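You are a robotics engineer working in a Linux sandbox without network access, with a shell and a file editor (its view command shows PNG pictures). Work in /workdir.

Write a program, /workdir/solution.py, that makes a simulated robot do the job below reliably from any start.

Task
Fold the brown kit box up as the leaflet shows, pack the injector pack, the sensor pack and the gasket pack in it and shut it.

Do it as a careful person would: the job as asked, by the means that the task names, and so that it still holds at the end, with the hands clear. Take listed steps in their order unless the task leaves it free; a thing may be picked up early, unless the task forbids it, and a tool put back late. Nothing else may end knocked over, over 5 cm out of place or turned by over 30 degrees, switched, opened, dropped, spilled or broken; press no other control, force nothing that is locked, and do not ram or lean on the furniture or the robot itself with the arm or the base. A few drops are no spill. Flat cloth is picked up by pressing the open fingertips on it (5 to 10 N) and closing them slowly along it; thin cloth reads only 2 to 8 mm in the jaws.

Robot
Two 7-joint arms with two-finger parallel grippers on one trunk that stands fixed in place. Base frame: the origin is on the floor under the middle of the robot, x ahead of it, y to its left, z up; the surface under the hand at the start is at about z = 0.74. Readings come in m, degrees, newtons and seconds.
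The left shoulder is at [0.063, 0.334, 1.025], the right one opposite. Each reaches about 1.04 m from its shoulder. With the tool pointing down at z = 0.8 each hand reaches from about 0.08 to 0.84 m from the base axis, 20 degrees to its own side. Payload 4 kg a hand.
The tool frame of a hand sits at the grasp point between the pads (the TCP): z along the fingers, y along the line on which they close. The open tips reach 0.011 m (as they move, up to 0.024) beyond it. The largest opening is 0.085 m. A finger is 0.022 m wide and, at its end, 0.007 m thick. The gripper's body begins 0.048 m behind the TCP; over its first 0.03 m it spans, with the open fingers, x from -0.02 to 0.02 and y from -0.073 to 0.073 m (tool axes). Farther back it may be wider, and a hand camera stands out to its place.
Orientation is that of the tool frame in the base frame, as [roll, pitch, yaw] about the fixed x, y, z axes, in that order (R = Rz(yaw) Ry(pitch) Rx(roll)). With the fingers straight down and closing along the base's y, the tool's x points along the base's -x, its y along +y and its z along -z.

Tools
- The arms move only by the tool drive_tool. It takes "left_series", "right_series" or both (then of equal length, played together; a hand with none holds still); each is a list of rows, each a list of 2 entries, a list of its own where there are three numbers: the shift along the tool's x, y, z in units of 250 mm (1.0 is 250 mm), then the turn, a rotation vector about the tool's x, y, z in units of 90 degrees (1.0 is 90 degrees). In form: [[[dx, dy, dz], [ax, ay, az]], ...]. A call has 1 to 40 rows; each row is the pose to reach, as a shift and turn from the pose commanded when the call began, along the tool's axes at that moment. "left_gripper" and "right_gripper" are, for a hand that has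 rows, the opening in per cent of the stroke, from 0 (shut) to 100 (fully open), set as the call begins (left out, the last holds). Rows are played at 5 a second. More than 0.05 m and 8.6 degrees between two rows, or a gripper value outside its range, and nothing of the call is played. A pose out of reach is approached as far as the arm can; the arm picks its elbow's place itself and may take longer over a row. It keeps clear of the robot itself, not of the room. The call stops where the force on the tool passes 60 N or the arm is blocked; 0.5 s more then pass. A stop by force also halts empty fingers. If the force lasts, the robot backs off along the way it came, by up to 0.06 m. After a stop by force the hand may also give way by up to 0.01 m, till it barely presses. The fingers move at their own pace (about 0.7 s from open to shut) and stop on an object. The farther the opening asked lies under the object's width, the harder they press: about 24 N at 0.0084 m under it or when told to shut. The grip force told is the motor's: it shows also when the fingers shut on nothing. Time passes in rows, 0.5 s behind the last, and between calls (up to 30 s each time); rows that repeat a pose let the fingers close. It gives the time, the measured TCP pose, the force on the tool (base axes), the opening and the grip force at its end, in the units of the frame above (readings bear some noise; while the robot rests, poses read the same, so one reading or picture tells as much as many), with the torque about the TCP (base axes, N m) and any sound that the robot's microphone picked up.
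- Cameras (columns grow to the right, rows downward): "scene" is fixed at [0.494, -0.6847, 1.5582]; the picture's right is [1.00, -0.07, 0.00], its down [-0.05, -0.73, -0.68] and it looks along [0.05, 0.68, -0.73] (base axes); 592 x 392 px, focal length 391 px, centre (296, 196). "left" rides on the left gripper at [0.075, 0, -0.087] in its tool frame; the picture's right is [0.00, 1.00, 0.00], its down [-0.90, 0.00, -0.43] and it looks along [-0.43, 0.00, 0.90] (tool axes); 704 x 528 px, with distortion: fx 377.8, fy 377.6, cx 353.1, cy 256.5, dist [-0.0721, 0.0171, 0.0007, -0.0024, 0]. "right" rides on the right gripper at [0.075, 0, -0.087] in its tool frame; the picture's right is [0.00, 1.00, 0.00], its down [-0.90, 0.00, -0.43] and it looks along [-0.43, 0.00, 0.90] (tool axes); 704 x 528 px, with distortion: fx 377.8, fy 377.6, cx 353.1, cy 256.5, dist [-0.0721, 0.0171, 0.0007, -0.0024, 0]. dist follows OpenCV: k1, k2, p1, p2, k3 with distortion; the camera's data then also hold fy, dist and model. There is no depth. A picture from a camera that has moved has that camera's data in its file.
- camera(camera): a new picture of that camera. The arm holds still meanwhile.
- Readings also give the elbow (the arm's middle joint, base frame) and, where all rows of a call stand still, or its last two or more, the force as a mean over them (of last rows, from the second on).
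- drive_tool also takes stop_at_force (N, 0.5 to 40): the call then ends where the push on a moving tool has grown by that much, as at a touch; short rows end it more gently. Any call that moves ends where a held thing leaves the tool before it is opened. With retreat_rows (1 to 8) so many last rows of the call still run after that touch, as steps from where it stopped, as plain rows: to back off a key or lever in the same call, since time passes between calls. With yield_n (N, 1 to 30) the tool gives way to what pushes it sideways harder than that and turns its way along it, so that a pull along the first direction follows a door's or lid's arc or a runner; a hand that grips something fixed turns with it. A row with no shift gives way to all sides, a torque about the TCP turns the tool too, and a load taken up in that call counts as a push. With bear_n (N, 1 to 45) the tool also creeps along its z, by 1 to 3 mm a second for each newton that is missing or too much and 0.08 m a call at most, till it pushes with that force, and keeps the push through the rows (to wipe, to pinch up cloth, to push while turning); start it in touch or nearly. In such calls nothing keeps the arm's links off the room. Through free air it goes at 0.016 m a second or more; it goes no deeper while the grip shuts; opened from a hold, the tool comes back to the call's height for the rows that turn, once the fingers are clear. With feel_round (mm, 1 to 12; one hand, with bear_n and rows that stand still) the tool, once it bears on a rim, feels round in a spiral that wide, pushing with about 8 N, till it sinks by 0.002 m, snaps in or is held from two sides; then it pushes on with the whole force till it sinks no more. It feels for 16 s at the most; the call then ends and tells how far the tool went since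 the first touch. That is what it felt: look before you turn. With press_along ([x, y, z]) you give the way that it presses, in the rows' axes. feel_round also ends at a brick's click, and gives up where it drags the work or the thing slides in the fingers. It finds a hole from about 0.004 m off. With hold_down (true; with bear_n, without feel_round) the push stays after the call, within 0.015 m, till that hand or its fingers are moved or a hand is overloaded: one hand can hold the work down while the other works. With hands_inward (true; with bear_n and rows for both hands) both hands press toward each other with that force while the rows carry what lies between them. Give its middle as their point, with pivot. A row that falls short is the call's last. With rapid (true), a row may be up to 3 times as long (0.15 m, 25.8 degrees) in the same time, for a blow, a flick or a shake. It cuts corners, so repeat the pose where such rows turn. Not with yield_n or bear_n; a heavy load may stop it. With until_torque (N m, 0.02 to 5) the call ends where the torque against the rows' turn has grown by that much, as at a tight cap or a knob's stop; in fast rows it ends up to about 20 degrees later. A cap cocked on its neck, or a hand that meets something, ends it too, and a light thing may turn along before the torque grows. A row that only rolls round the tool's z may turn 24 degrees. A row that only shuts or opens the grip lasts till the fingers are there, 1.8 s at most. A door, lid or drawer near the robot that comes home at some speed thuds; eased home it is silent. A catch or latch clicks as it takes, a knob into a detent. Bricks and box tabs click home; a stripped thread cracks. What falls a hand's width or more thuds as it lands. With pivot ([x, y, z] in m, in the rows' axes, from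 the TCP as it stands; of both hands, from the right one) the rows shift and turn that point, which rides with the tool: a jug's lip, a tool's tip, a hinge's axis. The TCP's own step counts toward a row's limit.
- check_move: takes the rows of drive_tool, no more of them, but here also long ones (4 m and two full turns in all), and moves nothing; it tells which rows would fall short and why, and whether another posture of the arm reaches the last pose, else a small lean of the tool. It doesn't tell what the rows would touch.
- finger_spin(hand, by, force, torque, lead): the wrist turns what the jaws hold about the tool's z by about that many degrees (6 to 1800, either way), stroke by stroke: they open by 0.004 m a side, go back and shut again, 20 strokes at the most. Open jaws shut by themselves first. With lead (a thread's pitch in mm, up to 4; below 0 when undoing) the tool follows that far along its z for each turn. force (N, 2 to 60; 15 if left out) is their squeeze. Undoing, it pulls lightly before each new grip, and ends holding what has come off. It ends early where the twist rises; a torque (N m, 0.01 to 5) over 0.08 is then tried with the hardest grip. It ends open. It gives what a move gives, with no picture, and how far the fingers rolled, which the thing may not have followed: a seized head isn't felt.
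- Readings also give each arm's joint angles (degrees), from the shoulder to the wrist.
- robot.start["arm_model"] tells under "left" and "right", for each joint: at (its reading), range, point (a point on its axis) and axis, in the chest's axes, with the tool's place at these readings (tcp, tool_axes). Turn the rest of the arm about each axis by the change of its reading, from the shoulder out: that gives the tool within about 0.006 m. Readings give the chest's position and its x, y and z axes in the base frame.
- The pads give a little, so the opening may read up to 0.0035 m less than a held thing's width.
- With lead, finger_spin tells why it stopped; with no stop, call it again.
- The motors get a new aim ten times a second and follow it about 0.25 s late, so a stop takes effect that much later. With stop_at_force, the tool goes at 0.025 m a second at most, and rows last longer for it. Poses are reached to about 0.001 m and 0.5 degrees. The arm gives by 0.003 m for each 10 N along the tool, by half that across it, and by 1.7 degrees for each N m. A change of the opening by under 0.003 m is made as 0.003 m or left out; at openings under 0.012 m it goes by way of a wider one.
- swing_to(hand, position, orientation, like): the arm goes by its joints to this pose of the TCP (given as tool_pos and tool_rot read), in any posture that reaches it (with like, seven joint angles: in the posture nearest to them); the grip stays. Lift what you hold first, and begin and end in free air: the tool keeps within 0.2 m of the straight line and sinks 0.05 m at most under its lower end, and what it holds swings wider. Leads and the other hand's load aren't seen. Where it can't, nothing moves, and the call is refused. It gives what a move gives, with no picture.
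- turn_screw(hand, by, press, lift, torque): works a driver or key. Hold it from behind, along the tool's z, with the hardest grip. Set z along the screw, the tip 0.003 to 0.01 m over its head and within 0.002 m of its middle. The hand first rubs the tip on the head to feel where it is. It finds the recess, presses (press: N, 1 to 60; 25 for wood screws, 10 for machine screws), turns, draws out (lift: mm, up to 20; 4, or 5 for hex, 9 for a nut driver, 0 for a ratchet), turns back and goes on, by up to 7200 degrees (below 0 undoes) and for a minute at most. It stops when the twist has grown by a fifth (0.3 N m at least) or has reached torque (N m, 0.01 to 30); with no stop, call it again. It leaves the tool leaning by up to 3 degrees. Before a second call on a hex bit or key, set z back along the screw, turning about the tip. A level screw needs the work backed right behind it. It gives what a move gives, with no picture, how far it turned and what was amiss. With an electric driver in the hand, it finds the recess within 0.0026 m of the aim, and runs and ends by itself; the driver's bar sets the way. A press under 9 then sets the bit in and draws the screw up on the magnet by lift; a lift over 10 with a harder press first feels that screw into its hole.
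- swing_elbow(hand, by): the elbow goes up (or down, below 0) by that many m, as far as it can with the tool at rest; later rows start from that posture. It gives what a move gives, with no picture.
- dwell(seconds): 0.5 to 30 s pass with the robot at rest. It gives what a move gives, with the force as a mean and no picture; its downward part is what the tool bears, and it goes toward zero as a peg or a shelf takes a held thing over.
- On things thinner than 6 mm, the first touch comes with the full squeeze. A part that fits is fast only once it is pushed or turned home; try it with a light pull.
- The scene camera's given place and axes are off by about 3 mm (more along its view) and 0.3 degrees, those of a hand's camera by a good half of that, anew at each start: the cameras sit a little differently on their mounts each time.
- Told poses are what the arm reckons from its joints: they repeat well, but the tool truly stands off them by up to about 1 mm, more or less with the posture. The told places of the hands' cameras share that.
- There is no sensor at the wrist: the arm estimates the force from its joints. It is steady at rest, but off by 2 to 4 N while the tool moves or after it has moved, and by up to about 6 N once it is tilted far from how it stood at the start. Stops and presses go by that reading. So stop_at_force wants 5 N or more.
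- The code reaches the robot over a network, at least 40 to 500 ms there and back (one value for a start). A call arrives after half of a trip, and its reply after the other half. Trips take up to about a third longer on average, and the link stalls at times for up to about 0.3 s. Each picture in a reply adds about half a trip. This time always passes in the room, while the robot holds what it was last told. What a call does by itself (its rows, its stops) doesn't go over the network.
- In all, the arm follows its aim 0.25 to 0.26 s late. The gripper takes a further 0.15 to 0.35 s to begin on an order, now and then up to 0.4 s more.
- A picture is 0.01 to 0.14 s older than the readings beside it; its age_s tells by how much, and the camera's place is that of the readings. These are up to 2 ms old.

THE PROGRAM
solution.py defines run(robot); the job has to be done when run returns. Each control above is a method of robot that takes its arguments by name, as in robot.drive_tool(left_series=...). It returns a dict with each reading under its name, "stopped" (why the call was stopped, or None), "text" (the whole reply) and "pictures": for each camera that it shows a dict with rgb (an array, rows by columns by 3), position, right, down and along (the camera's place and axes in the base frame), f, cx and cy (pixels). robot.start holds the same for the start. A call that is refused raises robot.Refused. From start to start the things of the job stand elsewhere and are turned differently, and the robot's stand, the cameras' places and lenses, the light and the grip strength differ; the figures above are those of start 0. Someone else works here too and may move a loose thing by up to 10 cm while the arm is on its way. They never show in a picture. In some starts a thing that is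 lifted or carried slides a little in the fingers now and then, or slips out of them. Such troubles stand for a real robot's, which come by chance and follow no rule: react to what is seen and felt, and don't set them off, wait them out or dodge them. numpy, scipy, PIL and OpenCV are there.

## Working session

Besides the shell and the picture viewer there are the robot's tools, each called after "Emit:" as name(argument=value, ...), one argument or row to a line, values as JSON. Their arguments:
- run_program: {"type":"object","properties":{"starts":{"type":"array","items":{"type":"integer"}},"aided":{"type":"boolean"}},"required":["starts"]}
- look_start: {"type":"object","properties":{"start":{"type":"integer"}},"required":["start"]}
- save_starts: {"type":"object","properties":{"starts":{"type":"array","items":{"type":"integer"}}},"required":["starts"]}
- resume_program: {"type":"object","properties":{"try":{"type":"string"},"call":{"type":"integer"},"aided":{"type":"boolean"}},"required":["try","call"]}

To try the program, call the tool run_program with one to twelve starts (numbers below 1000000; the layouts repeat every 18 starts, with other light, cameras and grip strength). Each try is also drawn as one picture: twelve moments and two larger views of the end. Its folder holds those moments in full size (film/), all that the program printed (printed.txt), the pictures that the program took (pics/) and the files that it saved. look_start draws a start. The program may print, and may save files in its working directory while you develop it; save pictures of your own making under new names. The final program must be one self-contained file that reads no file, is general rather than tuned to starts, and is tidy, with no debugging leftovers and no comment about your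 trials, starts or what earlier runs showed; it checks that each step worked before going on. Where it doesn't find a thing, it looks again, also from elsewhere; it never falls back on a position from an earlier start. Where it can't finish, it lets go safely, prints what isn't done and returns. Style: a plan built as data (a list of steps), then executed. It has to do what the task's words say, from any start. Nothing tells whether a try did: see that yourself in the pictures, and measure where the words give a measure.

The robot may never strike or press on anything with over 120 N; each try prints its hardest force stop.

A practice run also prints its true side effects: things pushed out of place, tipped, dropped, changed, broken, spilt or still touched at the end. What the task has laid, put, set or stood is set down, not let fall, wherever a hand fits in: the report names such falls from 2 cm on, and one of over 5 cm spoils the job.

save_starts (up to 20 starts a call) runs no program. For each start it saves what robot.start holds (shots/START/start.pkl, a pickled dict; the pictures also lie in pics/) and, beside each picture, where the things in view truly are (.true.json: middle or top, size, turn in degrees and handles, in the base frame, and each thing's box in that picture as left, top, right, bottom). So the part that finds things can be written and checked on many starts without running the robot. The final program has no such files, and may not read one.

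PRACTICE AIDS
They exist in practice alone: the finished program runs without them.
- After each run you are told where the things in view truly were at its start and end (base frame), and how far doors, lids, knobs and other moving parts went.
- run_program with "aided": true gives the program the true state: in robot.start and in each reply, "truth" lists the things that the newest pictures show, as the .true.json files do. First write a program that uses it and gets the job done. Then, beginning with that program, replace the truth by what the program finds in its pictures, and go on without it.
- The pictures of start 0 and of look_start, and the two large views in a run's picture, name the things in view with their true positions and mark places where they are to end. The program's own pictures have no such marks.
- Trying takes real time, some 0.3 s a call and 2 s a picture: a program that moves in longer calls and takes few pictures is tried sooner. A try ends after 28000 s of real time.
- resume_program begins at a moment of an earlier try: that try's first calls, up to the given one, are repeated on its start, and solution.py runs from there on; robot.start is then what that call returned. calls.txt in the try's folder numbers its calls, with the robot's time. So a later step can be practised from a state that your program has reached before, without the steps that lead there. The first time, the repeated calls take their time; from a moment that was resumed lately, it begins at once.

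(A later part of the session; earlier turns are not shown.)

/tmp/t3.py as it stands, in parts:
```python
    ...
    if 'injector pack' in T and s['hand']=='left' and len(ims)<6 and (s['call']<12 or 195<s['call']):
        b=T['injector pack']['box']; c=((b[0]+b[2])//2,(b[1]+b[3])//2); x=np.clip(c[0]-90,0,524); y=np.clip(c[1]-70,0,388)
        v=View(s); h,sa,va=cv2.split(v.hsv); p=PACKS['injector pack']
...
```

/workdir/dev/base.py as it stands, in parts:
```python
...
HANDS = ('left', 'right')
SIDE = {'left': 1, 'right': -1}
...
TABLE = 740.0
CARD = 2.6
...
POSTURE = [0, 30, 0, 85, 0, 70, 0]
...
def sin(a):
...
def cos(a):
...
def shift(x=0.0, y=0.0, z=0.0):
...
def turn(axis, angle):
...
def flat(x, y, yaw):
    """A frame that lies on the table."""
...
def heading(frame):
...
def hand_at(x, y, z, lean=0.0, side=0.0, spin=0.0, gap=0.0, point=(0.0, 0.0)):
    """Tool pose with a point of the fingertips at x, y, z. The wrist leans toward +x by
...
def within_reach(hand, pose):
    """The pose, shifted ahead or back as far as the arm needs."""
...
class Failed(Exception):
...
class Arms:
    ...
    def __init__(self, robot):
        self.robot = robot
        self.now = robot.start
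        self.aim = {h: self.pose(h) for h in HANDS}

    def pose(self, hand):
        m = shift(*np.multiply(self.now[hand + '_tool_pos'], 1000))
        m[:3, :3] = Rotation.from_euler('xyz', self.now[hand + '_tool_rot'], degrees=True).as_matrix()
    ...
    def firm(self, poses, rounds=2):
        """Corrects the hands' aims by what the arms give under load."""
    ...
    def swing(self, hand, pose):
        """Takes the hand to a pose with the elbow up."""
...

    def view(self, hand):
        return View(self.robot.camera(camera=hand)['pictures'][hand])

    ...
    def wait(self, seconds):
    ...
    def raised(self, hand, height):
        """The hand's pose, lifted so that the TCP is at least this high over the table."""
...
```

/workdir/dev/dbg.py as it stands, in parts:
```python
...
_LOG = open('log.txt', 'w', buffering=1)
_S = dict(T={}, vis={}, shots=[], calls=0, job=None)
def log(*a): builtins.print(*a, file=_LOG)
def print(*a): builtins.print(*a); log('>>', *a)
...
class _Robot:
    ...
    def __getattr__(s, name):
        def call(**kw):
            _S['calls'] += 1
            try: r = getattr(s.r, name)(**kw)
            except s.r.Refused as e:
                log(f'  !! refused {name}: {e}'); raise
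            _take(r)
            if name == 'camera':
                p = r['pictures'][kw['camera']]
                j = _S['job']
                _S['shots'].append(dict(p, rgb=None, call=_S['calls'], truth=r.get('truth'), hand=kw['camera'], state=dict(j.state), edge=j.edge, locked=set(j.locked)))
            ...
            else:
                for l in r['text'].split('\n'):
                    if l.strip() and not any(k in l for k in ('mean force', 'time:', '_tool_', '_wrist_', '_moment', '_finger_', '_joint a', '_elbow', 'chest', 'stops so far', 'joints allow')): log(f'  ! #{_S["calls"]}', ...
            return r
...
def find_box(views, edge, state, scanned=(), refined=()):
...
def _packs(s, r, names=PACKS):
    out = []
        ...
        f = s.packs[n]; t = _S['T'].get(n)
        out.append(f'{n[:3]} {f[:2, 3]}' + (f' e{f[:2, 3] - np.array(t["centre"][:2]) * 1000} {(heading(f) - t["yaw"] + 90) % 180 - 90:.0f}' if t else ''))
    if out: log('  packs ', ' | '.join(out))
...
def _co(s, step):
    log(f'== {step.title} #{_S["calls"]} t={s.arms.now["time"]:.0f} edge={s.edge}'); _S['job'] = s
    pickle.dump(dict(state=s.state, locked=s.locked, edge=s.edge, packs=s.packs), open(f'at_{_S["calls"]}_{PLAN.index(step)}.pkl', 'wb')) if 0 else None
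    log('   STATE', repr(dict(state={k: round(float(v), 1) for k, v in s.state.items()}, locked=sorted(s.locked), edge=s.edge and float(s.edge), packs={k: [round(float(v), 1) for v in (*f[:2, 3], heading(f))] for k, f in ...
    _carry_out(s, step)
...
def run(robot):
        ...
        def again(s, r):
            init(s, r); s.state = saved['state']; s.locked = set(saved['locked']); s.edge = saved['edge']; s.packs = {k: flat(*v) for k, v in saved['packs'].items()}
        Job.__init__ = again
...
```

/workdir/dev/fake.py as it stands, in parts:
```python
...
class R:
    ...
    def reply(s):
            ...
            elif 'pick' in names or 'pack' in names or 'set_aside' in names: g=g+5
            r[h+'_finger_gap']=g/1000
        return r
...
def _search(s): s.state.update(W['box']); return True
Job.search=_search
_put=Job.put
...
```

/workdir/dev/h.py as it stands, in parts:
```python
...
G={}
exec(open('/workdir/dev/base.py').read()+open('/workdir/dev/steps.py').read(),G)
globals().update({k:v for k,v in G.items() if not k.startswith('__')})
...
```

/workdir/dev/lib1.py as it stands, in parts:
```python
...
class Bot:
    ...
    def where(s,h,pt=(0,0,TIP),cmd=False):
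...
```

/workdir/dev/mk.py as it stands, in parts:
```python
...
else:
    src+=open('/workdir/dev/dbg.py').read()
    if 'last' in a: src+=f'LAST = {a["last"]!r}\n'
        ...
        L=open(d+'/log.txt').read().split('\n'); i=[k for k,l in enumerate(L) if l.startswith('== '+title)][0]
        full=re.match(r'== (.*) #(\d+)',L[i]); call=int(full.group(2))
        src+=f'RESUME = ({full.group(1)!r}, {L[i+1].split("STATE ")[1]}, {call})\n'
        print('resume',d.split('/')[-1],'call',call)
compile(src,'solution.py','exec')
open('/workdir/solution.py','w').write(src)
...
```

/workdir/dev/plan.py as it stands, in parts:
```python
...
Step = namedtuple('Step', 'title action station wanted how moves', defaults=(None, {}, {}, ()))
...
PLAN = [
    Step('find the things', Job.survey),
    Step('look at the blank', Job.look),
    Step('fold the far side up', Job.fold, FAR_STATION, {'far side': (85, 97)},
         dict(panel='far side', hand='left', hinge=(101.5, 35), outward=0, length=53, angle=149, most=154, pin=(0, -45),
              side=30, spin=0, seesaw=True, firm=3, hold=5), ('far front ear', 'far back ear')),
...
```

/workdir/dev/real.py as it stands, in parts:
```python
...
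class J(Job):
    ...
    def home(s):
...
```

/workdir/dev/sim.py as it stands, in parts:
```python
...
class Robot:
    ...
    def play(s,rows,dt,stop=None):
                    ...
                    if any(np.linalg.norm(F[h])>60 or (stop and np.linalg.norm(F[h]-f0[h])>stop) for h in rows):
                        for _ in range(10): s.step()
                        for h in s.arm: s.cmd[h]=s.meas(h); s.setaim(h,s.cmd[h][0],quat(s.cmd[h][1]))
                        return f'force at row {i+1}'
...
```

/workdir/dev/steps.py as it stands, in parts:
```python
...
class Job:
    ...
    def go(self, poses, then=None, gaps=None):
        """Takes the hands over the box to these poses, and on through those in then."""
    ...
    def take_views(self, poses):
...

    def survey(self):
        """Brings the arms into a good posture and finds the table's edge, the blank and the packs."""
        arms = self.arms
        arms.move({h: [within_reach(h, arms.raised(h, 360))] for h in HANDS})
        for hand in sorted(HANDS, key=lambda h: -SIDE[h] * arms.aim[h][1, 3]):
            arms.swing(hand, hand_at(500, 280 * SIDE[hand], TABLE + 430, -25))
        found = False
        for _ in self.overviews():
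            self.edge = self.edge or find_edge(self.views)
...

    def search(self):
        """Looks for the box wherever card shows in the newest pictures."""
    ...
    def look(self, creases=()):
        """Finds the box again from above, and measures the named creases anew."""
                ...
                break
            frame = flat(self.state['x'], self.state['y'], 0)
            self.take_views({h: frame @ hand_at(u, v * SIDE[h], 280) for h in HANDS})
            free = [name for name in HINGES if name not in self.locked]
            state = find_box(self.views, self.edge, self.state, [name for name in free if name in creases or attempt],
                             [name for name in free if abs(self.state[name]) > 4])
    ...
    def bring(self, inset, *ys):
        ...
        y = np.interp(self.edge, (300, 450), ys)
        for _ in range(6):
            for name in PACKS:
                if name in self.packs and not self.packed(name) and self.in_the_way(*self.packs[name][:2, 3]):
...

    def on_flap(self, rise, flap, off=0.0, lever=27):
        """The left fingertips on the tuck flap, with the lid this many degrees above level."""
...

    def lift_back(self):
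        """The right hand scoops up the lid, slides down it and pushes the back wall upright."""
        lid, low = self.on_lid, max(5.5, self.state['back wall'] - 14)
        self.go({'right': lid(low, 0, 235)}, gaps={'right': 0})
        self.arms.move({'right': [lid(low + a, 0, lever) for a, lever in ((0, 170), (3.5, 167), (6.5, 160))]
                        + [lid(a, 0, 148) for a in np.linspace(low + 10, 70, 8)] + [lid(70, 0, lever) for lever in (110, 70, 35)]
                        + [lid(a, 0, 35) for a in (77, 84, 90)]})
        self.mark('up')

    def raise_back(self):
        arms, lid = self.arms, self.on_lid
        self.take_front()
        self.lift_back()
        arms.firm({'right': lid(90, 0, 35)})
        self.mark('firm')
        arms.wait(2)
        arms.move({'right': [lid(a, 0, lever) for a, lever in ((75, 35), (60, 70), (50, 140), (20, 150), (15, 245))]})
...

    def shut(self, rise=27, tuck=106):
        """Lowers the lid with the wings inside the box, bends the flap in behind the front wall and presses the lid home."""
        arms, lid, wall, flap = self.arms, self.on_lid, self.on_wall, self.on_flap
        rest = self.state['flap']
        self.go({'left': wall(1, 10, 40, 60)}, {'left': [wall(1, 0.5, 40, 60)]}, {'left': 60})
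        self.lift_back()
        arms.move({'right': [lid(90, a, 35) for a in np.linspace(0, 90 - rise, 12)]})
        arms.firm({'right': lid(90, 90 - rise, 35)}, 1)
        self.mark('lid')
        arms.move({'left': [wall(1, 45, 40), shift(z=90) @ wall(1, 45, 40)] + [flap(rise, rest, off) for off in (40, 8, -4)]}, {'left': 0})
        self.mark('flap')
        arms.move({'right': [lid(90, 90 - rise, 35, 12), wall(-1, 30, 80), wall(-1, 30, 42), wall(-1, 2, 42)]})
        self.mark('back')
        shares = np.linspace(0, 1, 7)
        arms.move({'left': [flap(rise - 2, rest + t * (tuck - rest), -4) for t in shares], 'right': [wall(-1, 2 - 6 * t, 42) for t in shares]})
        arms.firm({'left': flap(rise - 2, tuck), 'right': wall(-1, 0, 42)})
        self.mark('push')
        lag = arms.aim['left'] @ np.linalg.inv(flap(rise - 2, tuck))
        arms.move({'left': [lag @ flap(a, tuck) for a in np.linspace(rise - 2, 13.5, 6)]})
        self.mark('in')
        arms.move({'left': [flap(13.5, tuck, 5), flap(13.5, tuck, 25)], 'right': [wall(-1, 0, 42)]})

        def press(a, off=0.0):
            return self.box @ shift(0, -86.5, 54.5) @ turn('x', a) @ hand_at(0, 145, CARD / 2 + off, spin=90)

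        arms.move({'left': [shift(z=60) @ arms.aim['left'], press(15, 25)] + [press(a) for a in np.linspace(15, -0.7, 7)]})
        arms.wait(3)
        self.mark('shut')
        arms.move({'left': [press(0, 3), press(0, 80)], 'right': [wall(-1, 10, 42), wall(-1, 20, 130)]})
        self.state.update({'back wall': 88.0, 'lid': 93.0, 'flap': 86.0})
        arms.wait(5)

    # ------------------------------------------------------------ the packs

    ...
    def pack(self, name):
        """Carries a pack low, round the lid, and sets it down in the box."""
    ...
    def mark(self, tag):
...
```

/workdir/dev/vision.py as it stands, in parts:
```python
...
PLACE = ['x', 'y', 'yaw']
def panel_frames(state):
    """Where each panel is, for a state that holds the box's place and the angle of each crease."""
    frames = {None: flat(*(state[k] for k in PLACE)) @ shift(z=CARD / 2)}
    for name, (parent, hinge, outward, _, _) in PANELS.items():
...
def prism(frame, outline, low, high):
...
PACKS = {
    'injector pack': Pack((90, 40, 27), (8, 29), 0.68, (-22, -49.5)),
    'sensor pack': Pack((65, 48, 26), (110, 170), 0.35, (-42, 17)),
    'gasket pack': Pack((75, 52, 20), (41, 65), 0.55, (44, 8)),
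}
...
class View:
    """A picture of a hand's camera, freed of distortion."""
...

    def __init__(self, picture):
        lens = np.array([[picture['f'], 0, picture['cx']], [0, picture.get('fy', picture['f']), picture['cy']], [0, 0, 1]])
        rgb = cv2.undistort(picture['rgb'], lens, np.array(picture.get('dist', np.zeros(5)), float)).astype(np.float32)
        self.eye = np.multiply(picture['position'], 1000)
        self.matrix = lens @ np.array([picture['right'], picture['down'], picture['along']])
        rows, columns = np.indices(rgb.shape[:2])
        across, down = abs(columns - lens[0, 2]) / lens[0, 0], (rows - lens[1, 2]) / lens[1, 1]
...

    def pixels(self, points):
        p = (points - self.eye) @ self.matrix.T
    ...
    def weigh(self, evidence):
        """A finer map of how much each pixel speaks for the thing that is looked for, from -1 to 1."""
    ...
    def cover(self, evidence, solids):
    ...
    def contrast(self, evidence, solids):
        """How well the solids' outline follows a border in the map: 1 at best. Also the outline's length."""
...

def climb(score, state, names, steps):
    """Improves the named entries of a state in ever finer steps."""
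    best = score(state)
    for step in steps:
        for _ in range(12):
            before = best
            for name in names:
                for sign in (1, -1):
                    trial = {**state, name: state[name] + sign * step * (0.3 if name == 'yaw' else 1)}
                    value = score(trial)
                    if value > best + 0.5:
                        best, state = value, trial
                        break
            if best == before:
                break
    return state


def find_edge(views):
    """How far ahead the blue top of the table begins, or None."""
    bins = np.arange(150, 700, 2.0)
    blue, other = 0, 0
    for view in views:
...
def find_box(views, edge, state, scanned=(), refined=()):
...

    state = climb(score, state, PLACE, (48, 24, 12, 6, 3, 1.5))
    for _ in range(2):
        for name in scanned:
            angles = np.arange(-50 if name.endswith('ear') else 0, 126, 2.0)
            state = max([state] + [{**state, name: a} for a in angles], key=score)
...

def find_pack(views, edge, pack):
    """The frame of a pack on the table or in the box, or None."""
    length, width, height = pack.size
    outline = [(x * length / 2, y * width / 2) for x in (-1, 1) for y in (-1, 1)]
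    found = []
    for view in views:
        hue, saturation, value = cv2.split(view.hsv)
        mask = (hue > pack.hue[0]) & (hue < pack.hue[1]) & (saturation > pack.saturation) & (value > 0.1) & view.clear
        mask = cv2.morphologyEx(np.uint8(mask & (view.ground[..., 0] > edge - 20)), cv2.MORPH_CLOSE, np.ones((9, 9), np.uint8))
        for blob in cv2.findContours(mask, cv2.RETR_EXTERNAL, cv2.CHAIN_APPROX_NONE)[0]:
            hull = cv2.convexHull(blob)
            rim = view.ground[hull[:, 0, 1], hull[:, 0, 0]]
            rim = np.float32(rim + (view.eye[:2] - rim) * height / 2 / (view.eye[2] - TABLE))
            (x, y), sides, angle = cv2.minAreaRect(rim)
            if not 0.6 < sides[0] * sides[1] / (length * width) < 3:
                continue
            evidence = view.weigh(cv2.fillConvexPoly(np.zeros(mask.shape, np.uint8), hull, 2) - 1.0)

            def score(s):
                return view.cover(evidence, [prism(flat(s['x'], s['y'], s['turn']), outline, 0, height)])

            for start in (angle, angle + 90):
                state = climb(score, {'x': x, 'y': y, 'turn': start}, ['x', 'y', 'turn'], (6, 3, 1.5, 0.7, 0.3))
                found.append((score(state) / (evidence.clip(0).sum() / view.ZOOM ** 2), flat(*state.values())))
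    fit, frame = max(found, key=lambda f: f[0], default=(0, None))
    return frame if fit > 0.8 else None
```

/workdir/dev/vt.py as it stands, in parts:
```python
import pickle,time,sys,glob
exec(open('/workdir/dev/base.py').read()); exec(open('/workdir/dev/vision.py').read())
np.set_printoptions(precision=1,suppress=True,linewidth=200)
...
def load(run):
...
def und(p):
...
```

View /tmp/v.png

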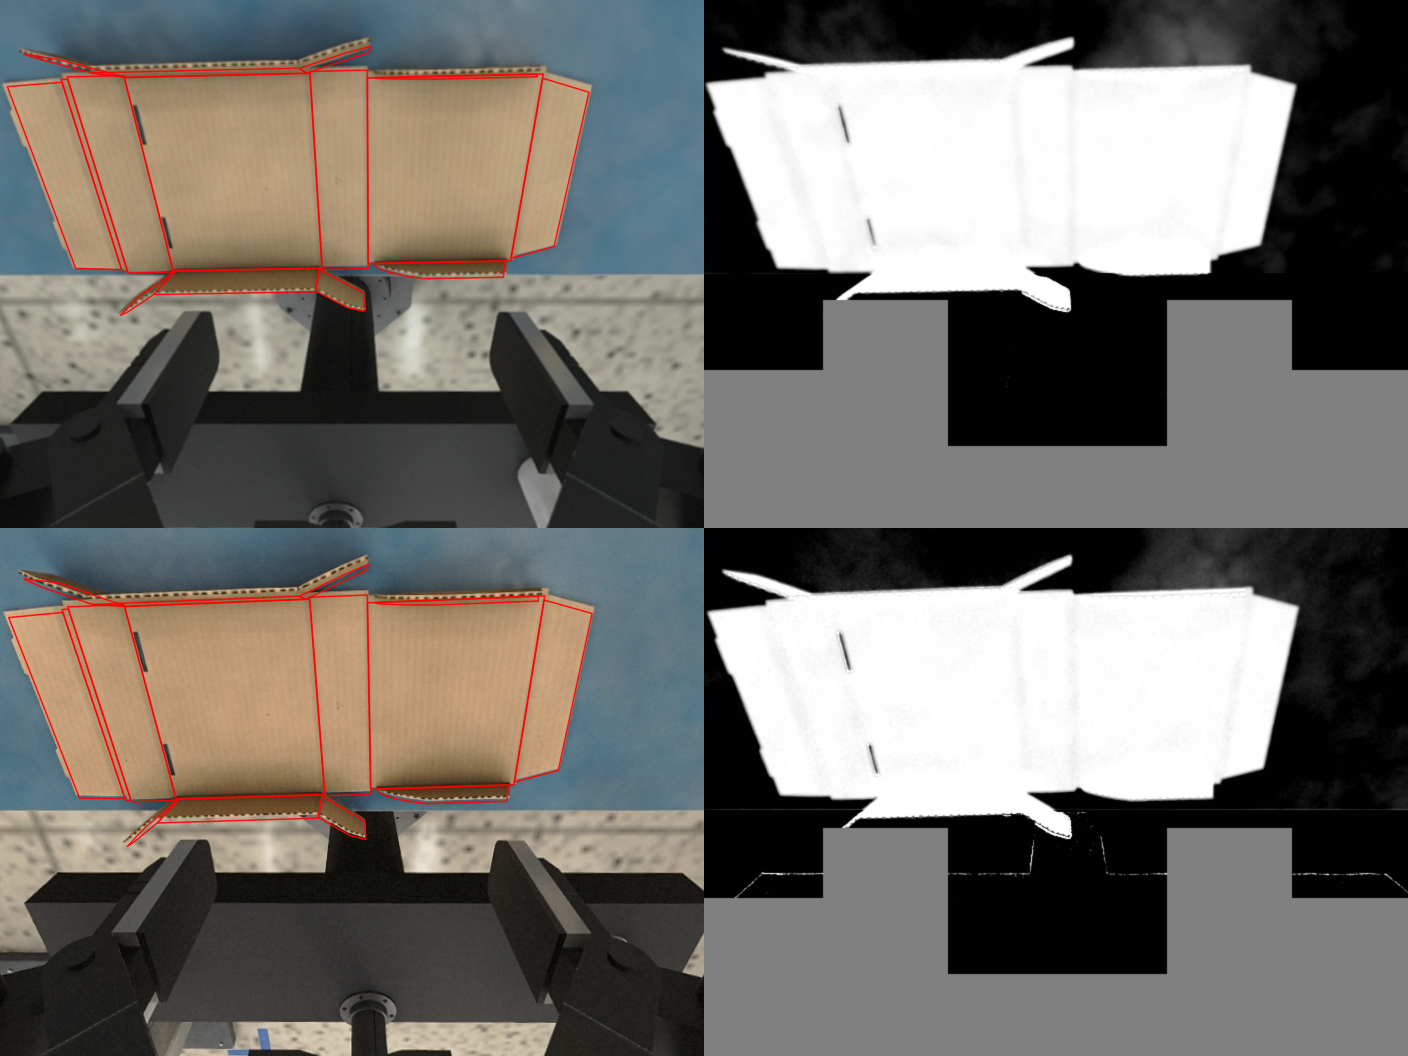

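```bash
cd /workdir && sed -i "s/b=T\['injector pack'\]\['box'\]; c=((b\[0\]+b\[2\])\/\/2,(b\[1\]+b\[3\])\/\/2);/c=View(s).pixels(np.array([T['injector pack']['centre']])*1000)[0].astype(int);/" /tmp/t3.py && python3 /tmp/t3.py && cp /tmp/v.png /tmp/w.png; python3 - <<'E'
import cv2,glob
f=sorted(glob.glob('/workdir/runs/034_start12/film/*.png')); print([x.split('/')[-1] for x in f])
E
```

```text
5 False
8 False
11 False
197 False
200 False
203 False
['00_0s.png', '01_24s.png', '02_37s.png', '03_55s.png', '04_76s.png', '05_103s.png', '06_124s.png', '07_158s.png', '08_193s.png', '09_233s.png', '10_264s.png', '11_293s.png']
```

View /tmp/w.png

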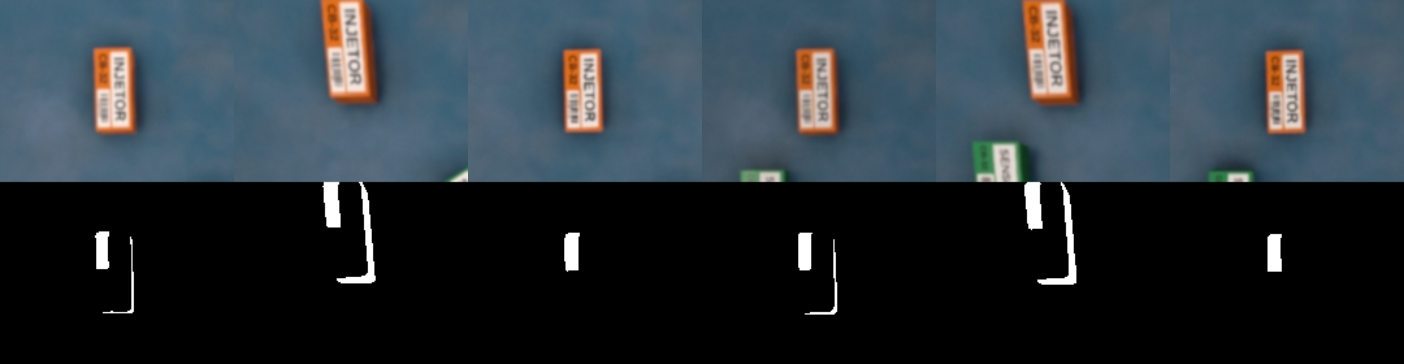

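View /workdir/runs/034_start12/film.png

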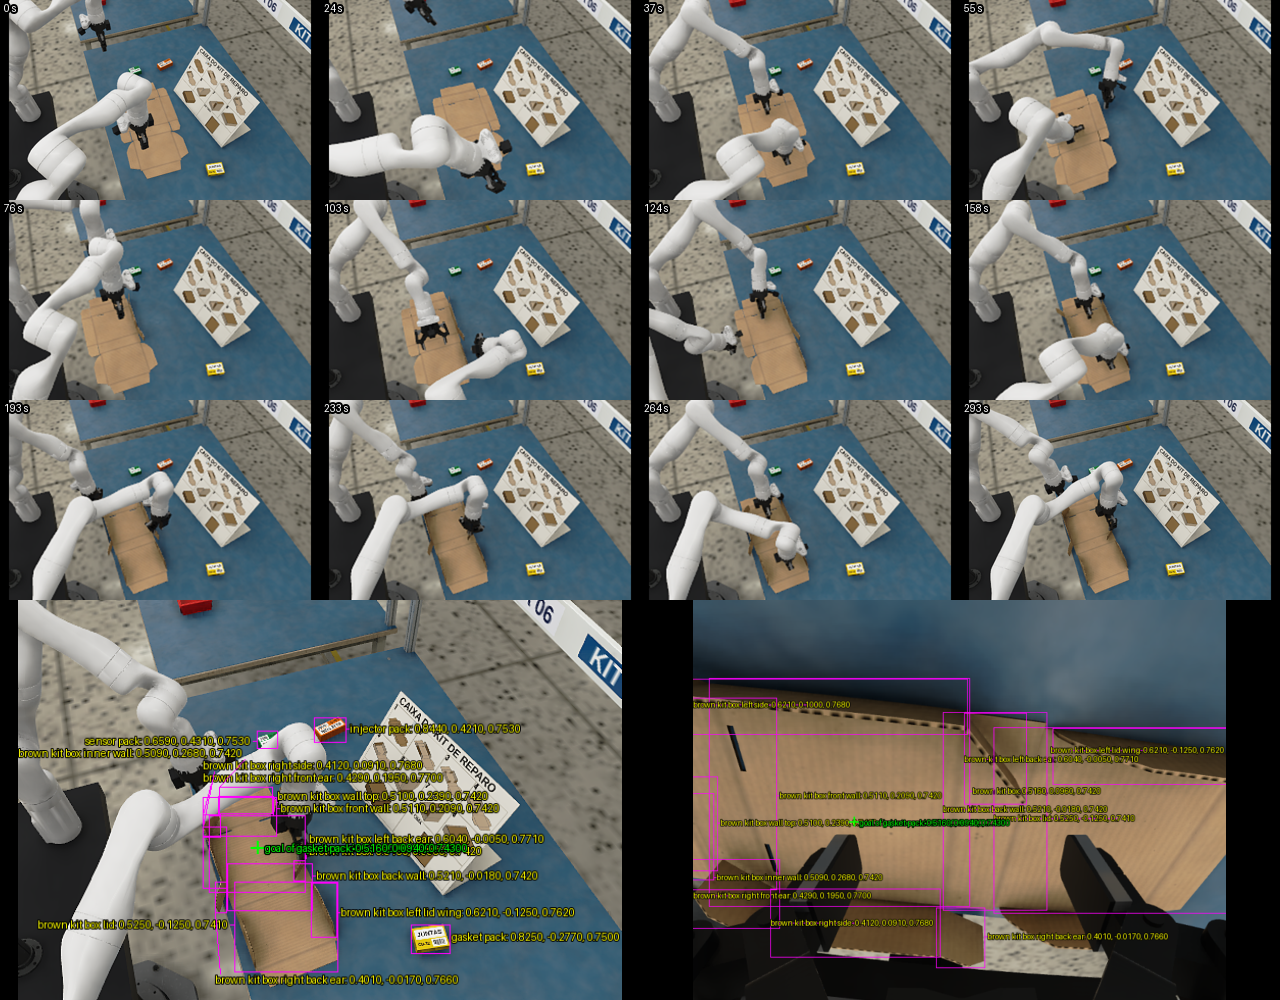

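```bash
cd /workdir && python3 - <<'E'
p='dev/vision.py'; s=open(p).read()
s=s.replace("@ shift(z=CARD / 2)}","@ shift(z=CARD / 2 + state.get('z', 0))}")
s=s.replace("""    def __init__(self, picture):
""","""    def __init__(self, picture, mount=(0, 0, 0)):
""")
s=s.replace("""        self.eye = np.multiply(picture['position'], 1000)
        self.matrix = lens @ np.array([picture['right'], picture['down'], picture['along']])
""","""        self.axes = np.array([picture['right'], picture['down'], picture['along']])
        self.eye = np.multiply(picture['position'], 1000) + mount @ self.axes
        self.matrix = lens @ self.axes
""")
old=s[s.index("def climb("):s.index("def find_edge")]
new='''def climb(score, state, names, steps):
    """Improves the named entries of a state in ever finer steps."""
    moves = [{name: 0.3 if name == 'yaw' else 1} for name in names]
    if 'back wall' in names and 'lid' in names:
        moves.append({'back wall': 1, 'lid': -1})
    best = score(state)
    for step in steps:
        for _ in range(12):
            before = best
            for move in moves:
                for sign in (1, -1):
                    trial = {**state, **{name: state[name] + sign * step * share for name, share in move.items()}}
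                    value = score(trial)
                    if value > best + 0.5:
                        best, state = value, trial
                        break
            if best == before:
                break
    return state


'''
s=s.replace(old,new)
s=s.replace("""    state = climb(score, state, PLACE, (48, 24, 12, 6, 3, 1.5))
    for _ in range(2):
        for name in scanned:
""","""    if 'lid' not in scanned:
        state = climb(score, state, PLACE, (48, 24, 12, 6, 3, 1.5))
    for _ in range(2):
        if 'lid' in scanned:
            lids = [{**state, 'back wall': back, 'lid': lid} for back in range(0, 91, 9) for lid in range(0, 100, 9)]
            state = climb(score, max([state] + lids, key=score), PLACE, (48, 24, 12, 6, 3))
        for name in scanned:
""")
old=s[s.index("def find_pack("):]
new='''def find_pack(views, edge, pack):
    """The frame of a pack on the table or in the box, or None. A patch of its colour tells where to fit its shape."""
    length, width, height = pack.size
    outline = [(x * length / 2, y * width / 2) for x in (-1, 1) for y in (-1, 1)]
    found = []
    for view in views:
        own = view.coloured(pack) & view.clear & (view.ground[..., 0] > edge - 20)
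        count, labels, stats, _ = cv2.connectedComponentsWithStats(np.uint8(own))
        seeds = [i for i in np.argsort(-stats[:, cv2.CC_STAT_AREA])[1:4] if stats[i, cv2.CC_STAT_AREA] > 40]
        if not seeds:
            continue
        other = np.any([view.coloured(p) for p in PACKS.values() if p is not pack], axis=0)
        thing = cv2.morphologyEx(np.uint8(own | ~(view.table | view.card | other)), cv2.MORPH_CLOSE, np.ones((3, 3), np.uint8))
        evidence = view.weigh(np.where(own, 1, np.where(thing, 0.8, -1)))

        def solid(s):
            return [prism(flat(s['x'], s['y'], s['turn']), outline, 0, height)]

        def score(s):
            return view.cover(evidence, solid(s))

        for seed in seeds:
            spot = view.ground[labels == seed].mean(0)
            x, y = spot + (view.eye[:2] - spot) * height / (view.eye[2] - TABLE)
            names = ['x', 'y', 'turn']
            rough = max((climb(score, {'x': x, 'y': y, 'turn': a}, names, (14, 7)) for a in range(0, 180, 45)), key=score)
            state = climb(score, rough, names, (3, 1.5, 0.7, 0.3))
            area = cv2.contourArea(cv2.convexHull(np.float32(view.pixels(solid(state)[0]))))
            if view.contrast(evidence, solid(state))[0] > 0.6:
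                found.append((score(state) / area, flat(*state.values())))
    fit, frame = max(found, key=lambda f: f[0], default=(0, None))
    return frame if fit > 0.6 else None
'''
s=s.replace(old,new)
s=s.replace('''    def pixels(self, points):''','''    def coloured(self, pack):
        hue, saturation, value = cv2.split(self.hsv)
        return (hue > pack.hue[0]) & (hue < pack.hue[1]) & (saturation > pack.saturation) & (value > 0.1)

    def pixels(self, points):''')
open(p,'w').write(s)
E
cat > /tmp/t4.py <<'E'
exec(open('/workdir/dev/vt.py').read())
import collections
res=collections.defaultdict(list); T0=time.time(); n=0
for run in sys.argv[1:]:
  S=load(run)
  for s in S[::3]:
    v=View(s); T={t['name']:t for t in s['truth']}; n+=1
    for name,p in PACKS.items():
        f=find_pack([v],s['edge'] or 350,p)
        if name in T:
            c=np.array(T[name]['centre'])*1000; pts=prism(flat(c[0],c[1],T[name]['yaw']),[(x*p.size[0]/2,y*p.size[1]/2) for x in(-1,1) for y in(-1,1)],0,p.size[2]); q=v.pixels(pts).astype(int)
            vis=all(0<=a<704 and 0<=b<528 and v.clear[b,a] for a,b in q)
            if f is None:
                if vis: print(run,s['call'],name,'MISSED',c)
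                continue
            e=np.r_[f[:2,3]-c[:2],(heading(f)-T[name]['yaw']+90)%180-90]; res[run,name].append(e)
            if abs(e).max()>6: print(run,s['call'],name,'vis',vis,'err',e)
        elif f is not None: print(run,s['call'],name,'untold',f[:2,3])
for k,e in res.items(): print(k,len(e),np.mean(e,0),np.std(e,0))
print((time.time()-T0)/n,'s per view')
E
python3 /tmp/t4.py 034_start2 034_start4 034_start7 034_start12
```

```text
034_start2 5 injector pack MISSED [635. 380. 753.]
034_start2 9 sensor pack vis False err [1.  6.5 0.3]
034_start2 221 injector pack MISSED [635. 380. 753.]
034_start7 5 injector pack MISSED [673. 398. 753.]
034_start7 65 injector pack MISSED [673. 398. 753.]
034_start7 260 injector pack MISSED [562.  -9. 756.]
034_start7 290 injector pack MISSED [562. -10. 756.]
034_start7 290 sensor pack MISSED [539.  56. 756.]
034_start7 290 gasket pack MISSED [627.  47. 753.]
034_start7 335 injector pack MISSED [562.  15. 756.]
034_start7 335 sensor pack MISSED [540.  81. 756.]
034_start7 335 gasket pack MISSED [628.  71. 753.]
('034_start2', 'sensor pack') 17 [0.1 3.2 0.3] [0.6 1.1 0.6]
('034_start2', 'injector pack') 6 [-0.6  2.7  1.1] [1.  0.8 1.7]
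('034_start2', 'gasket pack') 3 [0.1 4.  1.1] [0.9 0.4 2.4]
('034_start4', 'injector pack') 2 [-2.6  1.1  0. ] [0.3 0.3 0. ]
('034_start4', 'sensor pack') 5 [0.8 2.2 0.2] [0.6 0.9 0.4]
('034_start4', 'gasket pack') 1 [ 5.4 -3.4  1. ] [0. 0. 0.]
('034_start7', 'sensor pack') 9 [-0.3 -0.3  0.2] [1.4 1.3 0.3]
('034_start7', 'injector pack') 11 [ 0.2 -1.   0.5] [0.6 1.1 0.8]
('034_start7', 'gasket pack') 5 [ 0.5 -0.4  0.5] [1.4 1.  1.1]
('034_start12', 'injector pack') 1 [-2.4 -1.1 -2. ] [0. 0. 0.]
('034_start12', 'sensor pack') 3 [0.1 0.1 0.2] [0.2 1.  0.4]
0.06911427595398643 s per view
```

```bash
cd /workdir && cat > /tmp/t3.py <<'E'
exec(open('/workdir/dev/vt.py').read())
ims=[]
for run,call in (('034_start2',5),('034_start2',221),('034_start7',5),('034_start7',65),('034_start7',260),('034_start7',222)):
    s=[s for s in load(run) if s['call']==call][0]; T={t['name']:t for t in s['truth']}
    view=v=View(s); c=v.pixels(np.array([T['injector pack']['centre']])*1000)[0].astype(int); x=np.clip(c[0]-70,0,564); y=np.clip(c[1]-70,0,388)
    pack=PACKS['injector pack']; own=v.coloured(pack)
    other = np.any([view.coloured(p) for p in PACKS.values() if p is not pack], axis=0)
    thing = cv2.morphologyEx(np.uint8(own | ~(view.table | view.card | other)), cv2.MORPH_CLOSE, np.ones((3, 3), np.uint8))
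    m=np.dstack([v.table*255,thing*200,own*255+v.card*90*(~own)]).astype(np.uint8)
    ims.append(cv2.resize(np.vstack([und(s)[y:y+140,x:x+140,::-1],m[y:y+140,x:x+140]]),None,fx=1.6,fy=1.6,interpolation=0))
cv2.imwrite('/tmp/w.png',np.hstack(ims))
E
python3 /tmp/t3.py
```

```text
(no output)
```

View /tmp/w.png

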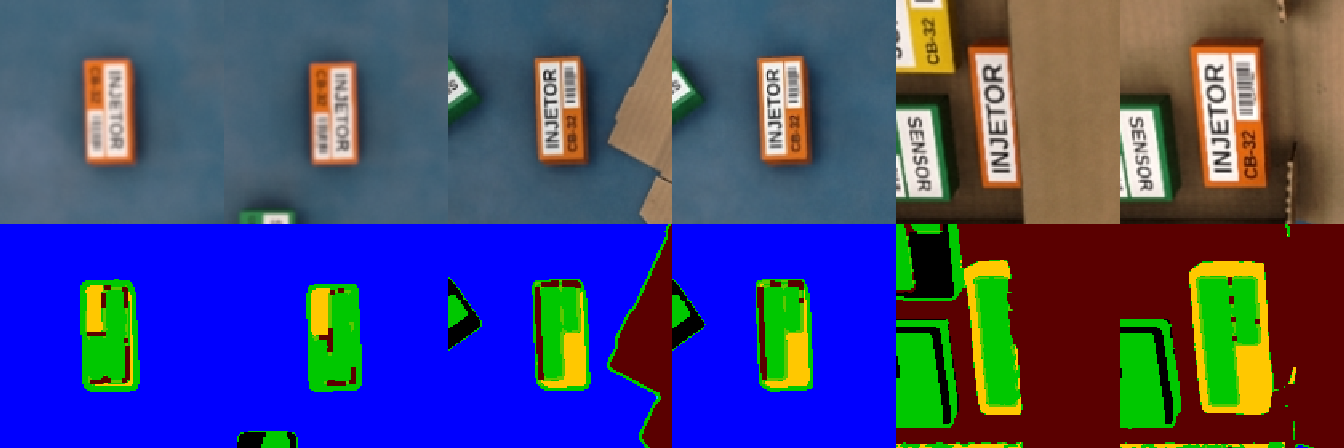

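```bash
cd /workdir && python3 - <<'E'
p='dev/vision.py'; s=open(p).read()
s=s.replace("""        thing = cv2.morphologyEx(np.uint8(own | ~(view.table | view.card | other)), cv2.MORPH_CLOSE, np.ones((3, 3), np.uint8))
        evidence = view.weigh(np.where(own, 1, np.where(thing, 0.8, -1)))
""","""        card = cv2.morphologyEx(np.uint8(view.card), cv2.MORPH_OPEN, np.ones((7, 7), np.uint8)) > 0   # a blurred orange rim looks like card
        evidence = view.weigh(np.where(own, 1, np.where(view.table | card | other, -1, 0.8)))
""")
open(p,'w').write(s)
E
python3 /tmp/t4.py 034_start2 034_start4 034_start7 034_start12
```

```text
034_start2 9 sensor pack vis False err [1.  6.5 0.3]
034_start2 221 injector pack MISSED [635. 380. 753.]
034_start7 260 injector pack MISSED [562.  -9. 756.]
034_start7 290 injector pack MISSED [562. -10. 756.]
034_start7 290 sensor pack MISSED [539.  56. 756.]
034_start7 290 gasket pack MISSED [627.  47. 753.]
034_start7 335 injector pack MISSED [562.  15. 756.]
034_start7 335 sensor pack MISSED [540.  81. 756.]
034_start7 335 gasket pack MISSED [628.  71. 753.]
('034_start2', 'injector pack') 7 [-0.5  3.   0.8] [1.  1.  1.7]
('034_start2', 'sensor pack') 17 [0.1 3.2 0.3] [0.6 1.1 0.6]
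('034_start2', 'gasket pack') 3 [0.1 4.  1.1] [0.9 0.4 2.4]
('034_start4', 'injector pack') 2 [1.2 1.4 1.4] [0.1 0.1 0.6]
('034_start4', 'sensor pack') 5 [0.8 2.2 0.2] [0.6 0.9 0.4]
('034_start4', 'gasket pack') 1 [ 5.4 -3.4  1. ] [0. 0. 0.]
('034_start7', 'injector pack') 13 [ 0.4 -0.8  0.2] [0.7 1.  0.7]
('034_start7', 'sensor pack') 9 [-0.3 -0.3  0.3] [1.4 1.3 0.3]
('034_start7', 'gasket pack') 5 [ 0.5 -0.5  0.5] [1.4 1.1 1.1]
('034_start12', 'injector pack') 1 [-2.4 -1.1 -2. ] [0. 0. 0.]
('034_start12', 'sensor pack') 3 [0.1 0.1 0.2] [0.2 1.  0.4]
0.06920296766541222 s per view
```

```bash
cd /workdir && python3 - <<'E'
p='dev/vision.py'; s=open(p).read()
s=s.replace("solid(state))[0] > 0.6:","solid(state))[0] > 0.35:")
open(p,'w').write(s)
p='dev/base.py'; s=open(p).read()
s=s.replace("""        self.aim = {h: self.pose(h) for h in HANDS}

    def pose(""","""        self.aim = {h: self.pose(h) for h in HANDS}
        self.mount = {h: np.zeros(3) for h in HANDS}

    def pose(""")
s=s.replace("['pictures'][hand])","['pictures'][hand], self.mount[hand])")
s=s.replace('''    def view(self, hand):''','''    def upright(self, hand):
        """Whether the elbow is up and the wrist is not turned over."""
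        joints = self.now[hand + '_joint angles']
        return joints[1] > 0 and joints[5] > 0 and max(abs(joints[0]), abs(joints[2]), abs(joints[4])) < 100

    def view(self, hand):''')
open(p,'w').write(s)
p='dev/steps.py'; s=open(p).read()
s=s.replace("""        arms = self.arms
        arms.move({h: [within_reach(h, arms.raised(h, 360))] for h in HANDS})
        for hand in sorted(HANDS, key=lambda h: -SIDE[h] * arms.aim[h][1, 3]):
            arms.swing(hand, hand_at(500, 280 * SIDE[hand], TABLE + 430, -25))
        found = False
""","""        self.straighten(HANDS)
        found = False
""")
s=s.replace('''    def survey(self):''','''    def straighten(self, hands):
        """Swings these arms into their usual posture, high over the table."""
        arms = self.arms
        if hands:
            arms.move({h: [within_reach(h, arms.raised(h, 360))] for h in HANDS})
        for hand in sorted(hands, key=lambda h: -SIDE[h] * arms.aim[h][1, 3]):
            arms.swing(hand, hand_at(500, 280 * SIDE[hand], TABLE + 430, -25))

    def survey(self):''')
s=s.replace('''    def search(self):''','''    def calibrate(self):
        """Finds how the cameras truly sit on the hands, from where the blank seems to lie as the hands turn."""
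        frame, rows, seen = self.box, [], []
        for spin, vs in ((0, (125, -125)), (90, (135, -225))):
            self.take_views({h: frame @ hand_at(20, v, 280, spin=spin * SIDE[h]) for h, v in zip(HANDS, vs)})
            for hand, view in zip(HANDS, self.views):
                fit = find_box([view], self.edge, {**self.state, 'z': 0.0}, refined=['z'])
                if fit is None:
                    raise Failed('the blank was not seen')
                rows.append(np.hstack([np.eye(3)[:, :2]] + [-view.axes.T * (h == hand) for h in HANDS]))
                seen += [fit['x'], fit['y'], fit['z']]
        found, misfit = np.linalg.lstsq(np.vstack(rows), seen, rcond=None)[:2]
        self.mark(f'{found} {misfit}')
        if misfit[0] > 20 or abs(found[2:]).max() > 10:
            raise Failed('the blank has moved')
        self.arms.mount = {h: self.arms.mount[h] + off for h, off in zip(HANDS, found[2:].reshape(2, 3))}
        self.look()

    def search(self):''')
s=s.replace("""            frame = flat(self.state['x'], self.state['y'], 0)
            self.take_views({h: frame @ hand_at(u, v * SIDE[h], 280) for h in HANDS})
""","""            frame = flat(self.state['x'], self.state['y'], 0)
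            self.take_views({h: frame @ hand_at(u, v * SIDE[h], 280) for h in HANDS})
            self.straighten([h for h in HANDS if not self.arms.upright(h)])
""")
s=s.replace("        for _ in range(6):\n            for name in PACKS:","        for _ in range(10):\n            for name in PACKS:")
old=s[s.index("    def on_flap("):s.index("    def lift_back(")]
new='''    def on_corner(self, rise, flap, ahead=0.0, above=0.0):
        """The open left hand astride the tuck flap's crease, with the lid this many degrees above level: one
        fingertip on the lid, the other on the flap."""
        gap, lever = 40, 27
        out, down = lever * cos(flap) + CARD / 2 * sin(flap), lever * sin(flap) - CARD / 2 * cos(flap)
        lean = np.degrees(np.arcsin((down + CARD / 2) / gap))
        return (self.box @ shift(0, -86.5, 54.5) @ turn('x', rise)
                @ hand_at(0, 163.3 + out + ahead, above - down, side=lean, gap=gap, point=(0, -gap / 2)))

'''
s=s.replace(old,new)
old=s[s.index("    def shut(self"):s.index("    # ------------------------------------------------------------ the packs")]
new='''    def shut(self, rise=27, tuck=106):
        """Lowers the lid with the wings inside the box, bends the flap in behind the front wall and presses the lid home."""
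        arms, lid, wall, corner = self.arms, self.on_lid, self.on_wall, self.on_corner
        rest = self.state['flap']
        self.go({'left': wall(1, 10, 40, 60)}, {'left': [wall(1, 0.5, 40, 60)]}, {'left': 60})
        self.lift_back()
        arms.move({'right': [lid(90, a, 35) for a in np.linspace(self.state['lid'], 90 - rise, 12)]})
        arms.firm({'right': lid(90, 90 - rise, 35)}, 1)
        self.mark('lid')
        arms.move({'left': [wall(1, 45, 40), shift(z=110) @ wall(1, 45, 40), corner(rise, rest, 25, 45), corner(rise, rest, 0, 20), corner(rise - 2, rest)]}, {'left': 40})
        self.mark('flap')
        arms.move({'right': [lid(90, 90 - rise, 35, 12), wall(-1, 30, 80), wall(-1, 30, 42), wall(-1, 2, 42)]})
        self.mark('back')
        shares = np.linspace(0, 1, 7)
        arms.move({'left': [corner(rise - 3, rest + t * (tuck - rest), -3 * t) for t in shares], 'right': [wall(-1, 2 - 6 * t, 42) for t in shares]})
        self.mark('push')
        arms.move({'left': [corner(a, tuck, -3) for a in np.linspace(rise - 3, 12.5, 6)]})
        self.mark('in')
        arms.move({'left': [corner(12.5, tuck, ahead) for ahead in (3, 9, 15, 20)], 'right': [wall(-1, off, 42) for off in (-3, -2, -1, -0.5)]})
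        self.mark('off')
        arms.move({'left': [corner(a, tuck, 20) for a in np.linspace(12.5, -1.5, 8)]})
        self.mark('down')
        arms.wait(3)
        arms.move({'left': [corner(0, tuck, 24, 4), corner(0, tuck, 40, 80)], 'right': [wall(-1, 10, 42), wall(-1, 20, 130)]})
        self.mark('left')
        self.state.update({'back wall': 88.0, 'lid': 93.0, 'flap': 86.0})
        arms.wait(5)
        self.mark('wait')

'''
s=s.replace(old,new)
old=s[s.index("    def lift_back("):s.index("    def raise_back(")]
new='''    def lift_back(self):
        """The right hand pushes the back wall upright by the lid. A lid that lies low is scooped up first."""
        lid, back, bent = self.on_lid, self.state['back wall'], self.state['lid']
        if back + bent < 70:
            low = max(5.5, back - 14)
            start = lid(low, 0, 235)
            way = ([lid(low + a, 0, lever) for a, lever in ((0, 170), (3.5, 167), (6.5, 160))]
                   + [lid(a, 0, 148) for a in np.linspace(low + 10, 70, 8)] + [lid(70, 0, lever) for lever in (110, 70, 35)])
            back, bent = 70, 0
        else:
            start, way = lid(back, bent, 35, 45), []
        self.go({'right': start}, gaps={'right': 0})
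        self.arms.move({'right': way + [lid(a, bent, 35) for a in np.linspace(back, 90, int((90 - back) / 7) + 2)]})
        self.mark('up')

'''
s=s.replace(old,new)
open(p,'w').write(s)
p='dev/plan.py'; s=open(p).read()
s=s.replace("    Step('look at the blank', Job.look),\n","    Step('look at the blank', Job.look),\n    Step('true the cameras', Job.calibrate),\n")
s=s.replace("(85, 97)","(82, 97)")
open(p,'w').write(s)
p='dev/dbg.py'; s=open(p).read()
s=s.replace("""            else:
                for l in r['text']""","""            else:
                builtins.print(_S['calls'], name[:5], *[np.round(r[h + '_joint angles']).astype(int) for h in HANDS], file=_JL)
                for l in r['text']""")
s=s.replace("_S = dict(T","_JL = open('joints.txt', 'w', buffering=1)\n_S = dict(T")
s=s.replace("""        out.append(f'{n[:3]} {f[:2, 3]}' + (f' e{f[:2, 3] - np.array(t["centre"][:2]) * 1000} {(heading(f) - t["yaw"] + 90) % 180 - 90:.0f}' if t else ''))""",
"""        e = np.r_[f[:2, 3] - np.array(t["centre"][:2]) * 1000, (heading(f) - t["yaw"] + 90) % 180 - 90] if t else np.zeros(3)
        if abs(e).max() > 3 or len(names) == 1: out.append(f'{n[:3]} {f[:2, 3]} e{e}')""")
s=s.replace("log(f'== {step.title}","builtins.print('==', step.title, file=_JL); log(f'== {step.title}")
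s=s.replace("repr(dict(state=","repr(dict(mount={h: [round(float(v), 1) for v in m] for h, m in s.arms.mount.items()}, state=")
s=s.replace("init(s, r); s.state","init(s, r); s.arms.mount = {h: np.array(m) for h, m in saved.get('mount', s.arms.mount).items()}; s.state")
open(p,'w').write(s)
p='dev/fake.py'; s=open(p).read()
s=s.replace("            r[h+'_finger_gap']=g/1000","            r[h+'_finger_gap']=g/1000; r[h+'_joint angles']=POSTURE")
s=s.replace("Job.search=_search","Job.search=_search; PLAN=[p for p in PLAN if p.action is not Job.calibrate]")
open(p,'w').write(s)
E
python3 dev/fake.py 4 7 | cut -c1-200; python3 dev/mk.py "resume=034_start7:shut the lid"; sed -n 230,236p runs/034_start7/calls.txt
```

```text
--- 4 edge 298.0
The box is folded, packed and shut.
   t=436 calls=153 sen>[483. 440.] inj>[406.  21.] sen>[386.  87.] gas>[472.  78.]
--- 7 edge 450.0
The box is folded, packed and shut.
   t=430 calls=147 inj>[560. 440.] inj>[558.  -9.] sen>[538.  57.] gas>[624.  48.]
resume 034_start7 call 234
1124 lines
230 519.7 s drive_tool
231 521.9 s drive_tool
232 524.2 s drive_tool
233 524.3 s camera
234 524.5 s camera
235 530.2 s drive_tool
236 535.2 s drive_tool
```

```bash
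cd /workdir && python3 - <<'E'
p='dev/mk.py'; s=open(p).read()
s=s.replace("call=int(full.group(2))\n","call=int(full.group(2))\n        C={int(l.split()[0]):l.split()[-1] for l in open(d+'/calls.txt') if l.strip()}\n        while C[call]=='camera': call-=1\n")
open(p,'w').write(s)
E
python3 dev/mk.py "resume=034_start7:shut the lid"
```

```text
resume 034_start7 call 232
1124 lines
```

Emit:
resume_program(
  try="034_start7",
  call=232,
  aided=true,
)

```text
start 7: the program ran to its end; ended at 615 s after 33 calls; force stops 0; side effects: none; picture: runs/035_start7/film.png
truly, at the start (base frame, m): brown kit box middle [0.652, 0.139, 0.741], turned 155.0 degrees; injector pack middle [0.673, 0.398, 0.753], turned 2.0 degrees; brown kit box inside top [0.651, 0.137, 0.743], turned 155.0 degrees; sensor pack middle [0.688, 0.514, 0.753], turned 125.0 degrees; gasket pack middle [0.678, -0.451, 0.75], turned -79.0 degrees; brown kit box lid flap middle [0.515, -0.156, 0.741], turned to 0.0 degrees (shut 90.0, open 0.0); brown kit box right lid wing middle [0.451, -0.016, 0.741], turned to 0.0 degrees (shut 90.0, open 0.0); brown kit box lid middle [0.559, -0.062, 0.741], turned to 0.0 degrees (shut 90.0, open 0.0); brown kit box right back ear middle [0.488, 0.091, 0.741], turned to 0.0 degrees (shut 90.0, open 0.0); brown kit box right front ear middle [0.583, 0.295, 0.741], turned to -0.0 degrees (shut 90.0, open 0.0); brown kit box back wall middle [0.604, 0.036, 0.741], turned to -0.0 degrees (shut 90.0, open 0.0); brown kit box left lid wing middle [0.664, -0.114, 0.741], turned to 0.0 degrees (shut 90.0, open 0.0); brown kit box right side middle [0.535, 0.193, 0.741], turned to 0.0 degrees (shut 90.0, open 0.0); brown kit box left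 back ear middle [0.721, -0.017, 0.741], turned to 0.0 degrees (shut 90.0, open 0.0)
truly, at the end (base frame, m): brown kit box middle [0.581, 0.047, 0.741], turned -180.0 degrees; brown kit box inside top [0.581, 0.045, 0.743], turned -180.0 degrees; brown kit box wall top middle [0.581, 0.13, 0.795], turned to 87.7 degrees (shut 90.0, open 0.0); brown kit box back wall middle [0.582, -0.041, 0.768], turned to 87.8 degrees (shut 90.0, open 0.0); brown kit box front wall middle [0.581, 0.133, 0.768], turned to 89.5 degrees (shut 90.0, open 0.0); brown kit box inner wall middle [0.581, 0.126, 0.769], turned to 91.6 degrees (shut 90.0, open 0.0); brown kit box lid middle [0.581, 0.04, 0.791], turned to 94.5 degrees (shut 90.0, open 0.0); brown kit box lid flap middle [0.581, 0.122, 0.766], turned to 85.2 degrees (shut 90.0, open 0.0); brown kit box left front ear middle [0.653, 0.13, 0.768], turned to 89.6 degrees (shut 90.0, open 0.0); brown kit box left back ear middle [0.654, -0.037, 0.768], turned to 89.5 degrees (shut 90.0, open 0.0); brown kit box left lid wing middle [0.677, 0.043, 0.77], turned to 93.9 degrees (shut 90.0, open 0.0); brown kit box left side middle [0.683, 0.047, 0.768], turned to 89.7 degrees (shut 90.0, open 0.0); brown kit box right lid wing middle [0.486, 0.042, 0.771], turned to 94.6 degrees (shut 90.0, open 0.0); brown kit box right side middle [0.48, 0.046, 0.768], turned to 90.3 degrees (shut 90.0, open 0.0); kit box leaflet middle [0.96, 0.171, 0.873], turned -73.0 degrees
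truly, parts that move: brown kit box lid flap turns from 90 (shut) to 0 (open) degrees: 0 at the start, 0 to 106.4 on the way, 85.2 at the end; brown kit box right lid wing turns from 90 (shut) to 0 (open) degrees: 0 at the start, 0 to 165.6 on the way, 94.6 at the end; brown kit box lid turns from 90 (shut) to 0 (open) degrees: 0 at the start, -2.1 to 94.6 on the way, 94.5 at the end; brown kit box right back ear turns from 90 (shut) to 0 (open) degrees: 0 at the start, -65.4 to 151.9 on the way, 89.5 at the end; brown kit box right front ear turns from 90 (shut) to 0 (open) degrees: -0 at the start, -68.1 to 152.3 on the way, 89.6 at the end; brown kit box back wall turns from 90 (shut) to 0 (open) degrees: -0 at the start, -0.1 to 90.5 on the way, 87.8 at the end; brown kit box left lid wing turns from 90 (shut) to 0 (open) degrees: 0 at the start, 0 to 165.6 on the way, 93.9 at the end; brown kit box right side turns from 90 (shut) to 0 (open) degrees: 0 at the start, 0 to 157.8 on the way, 90.3 at the end
shut the lid: not yet right: lid
The box is folded, packed and shut.
```

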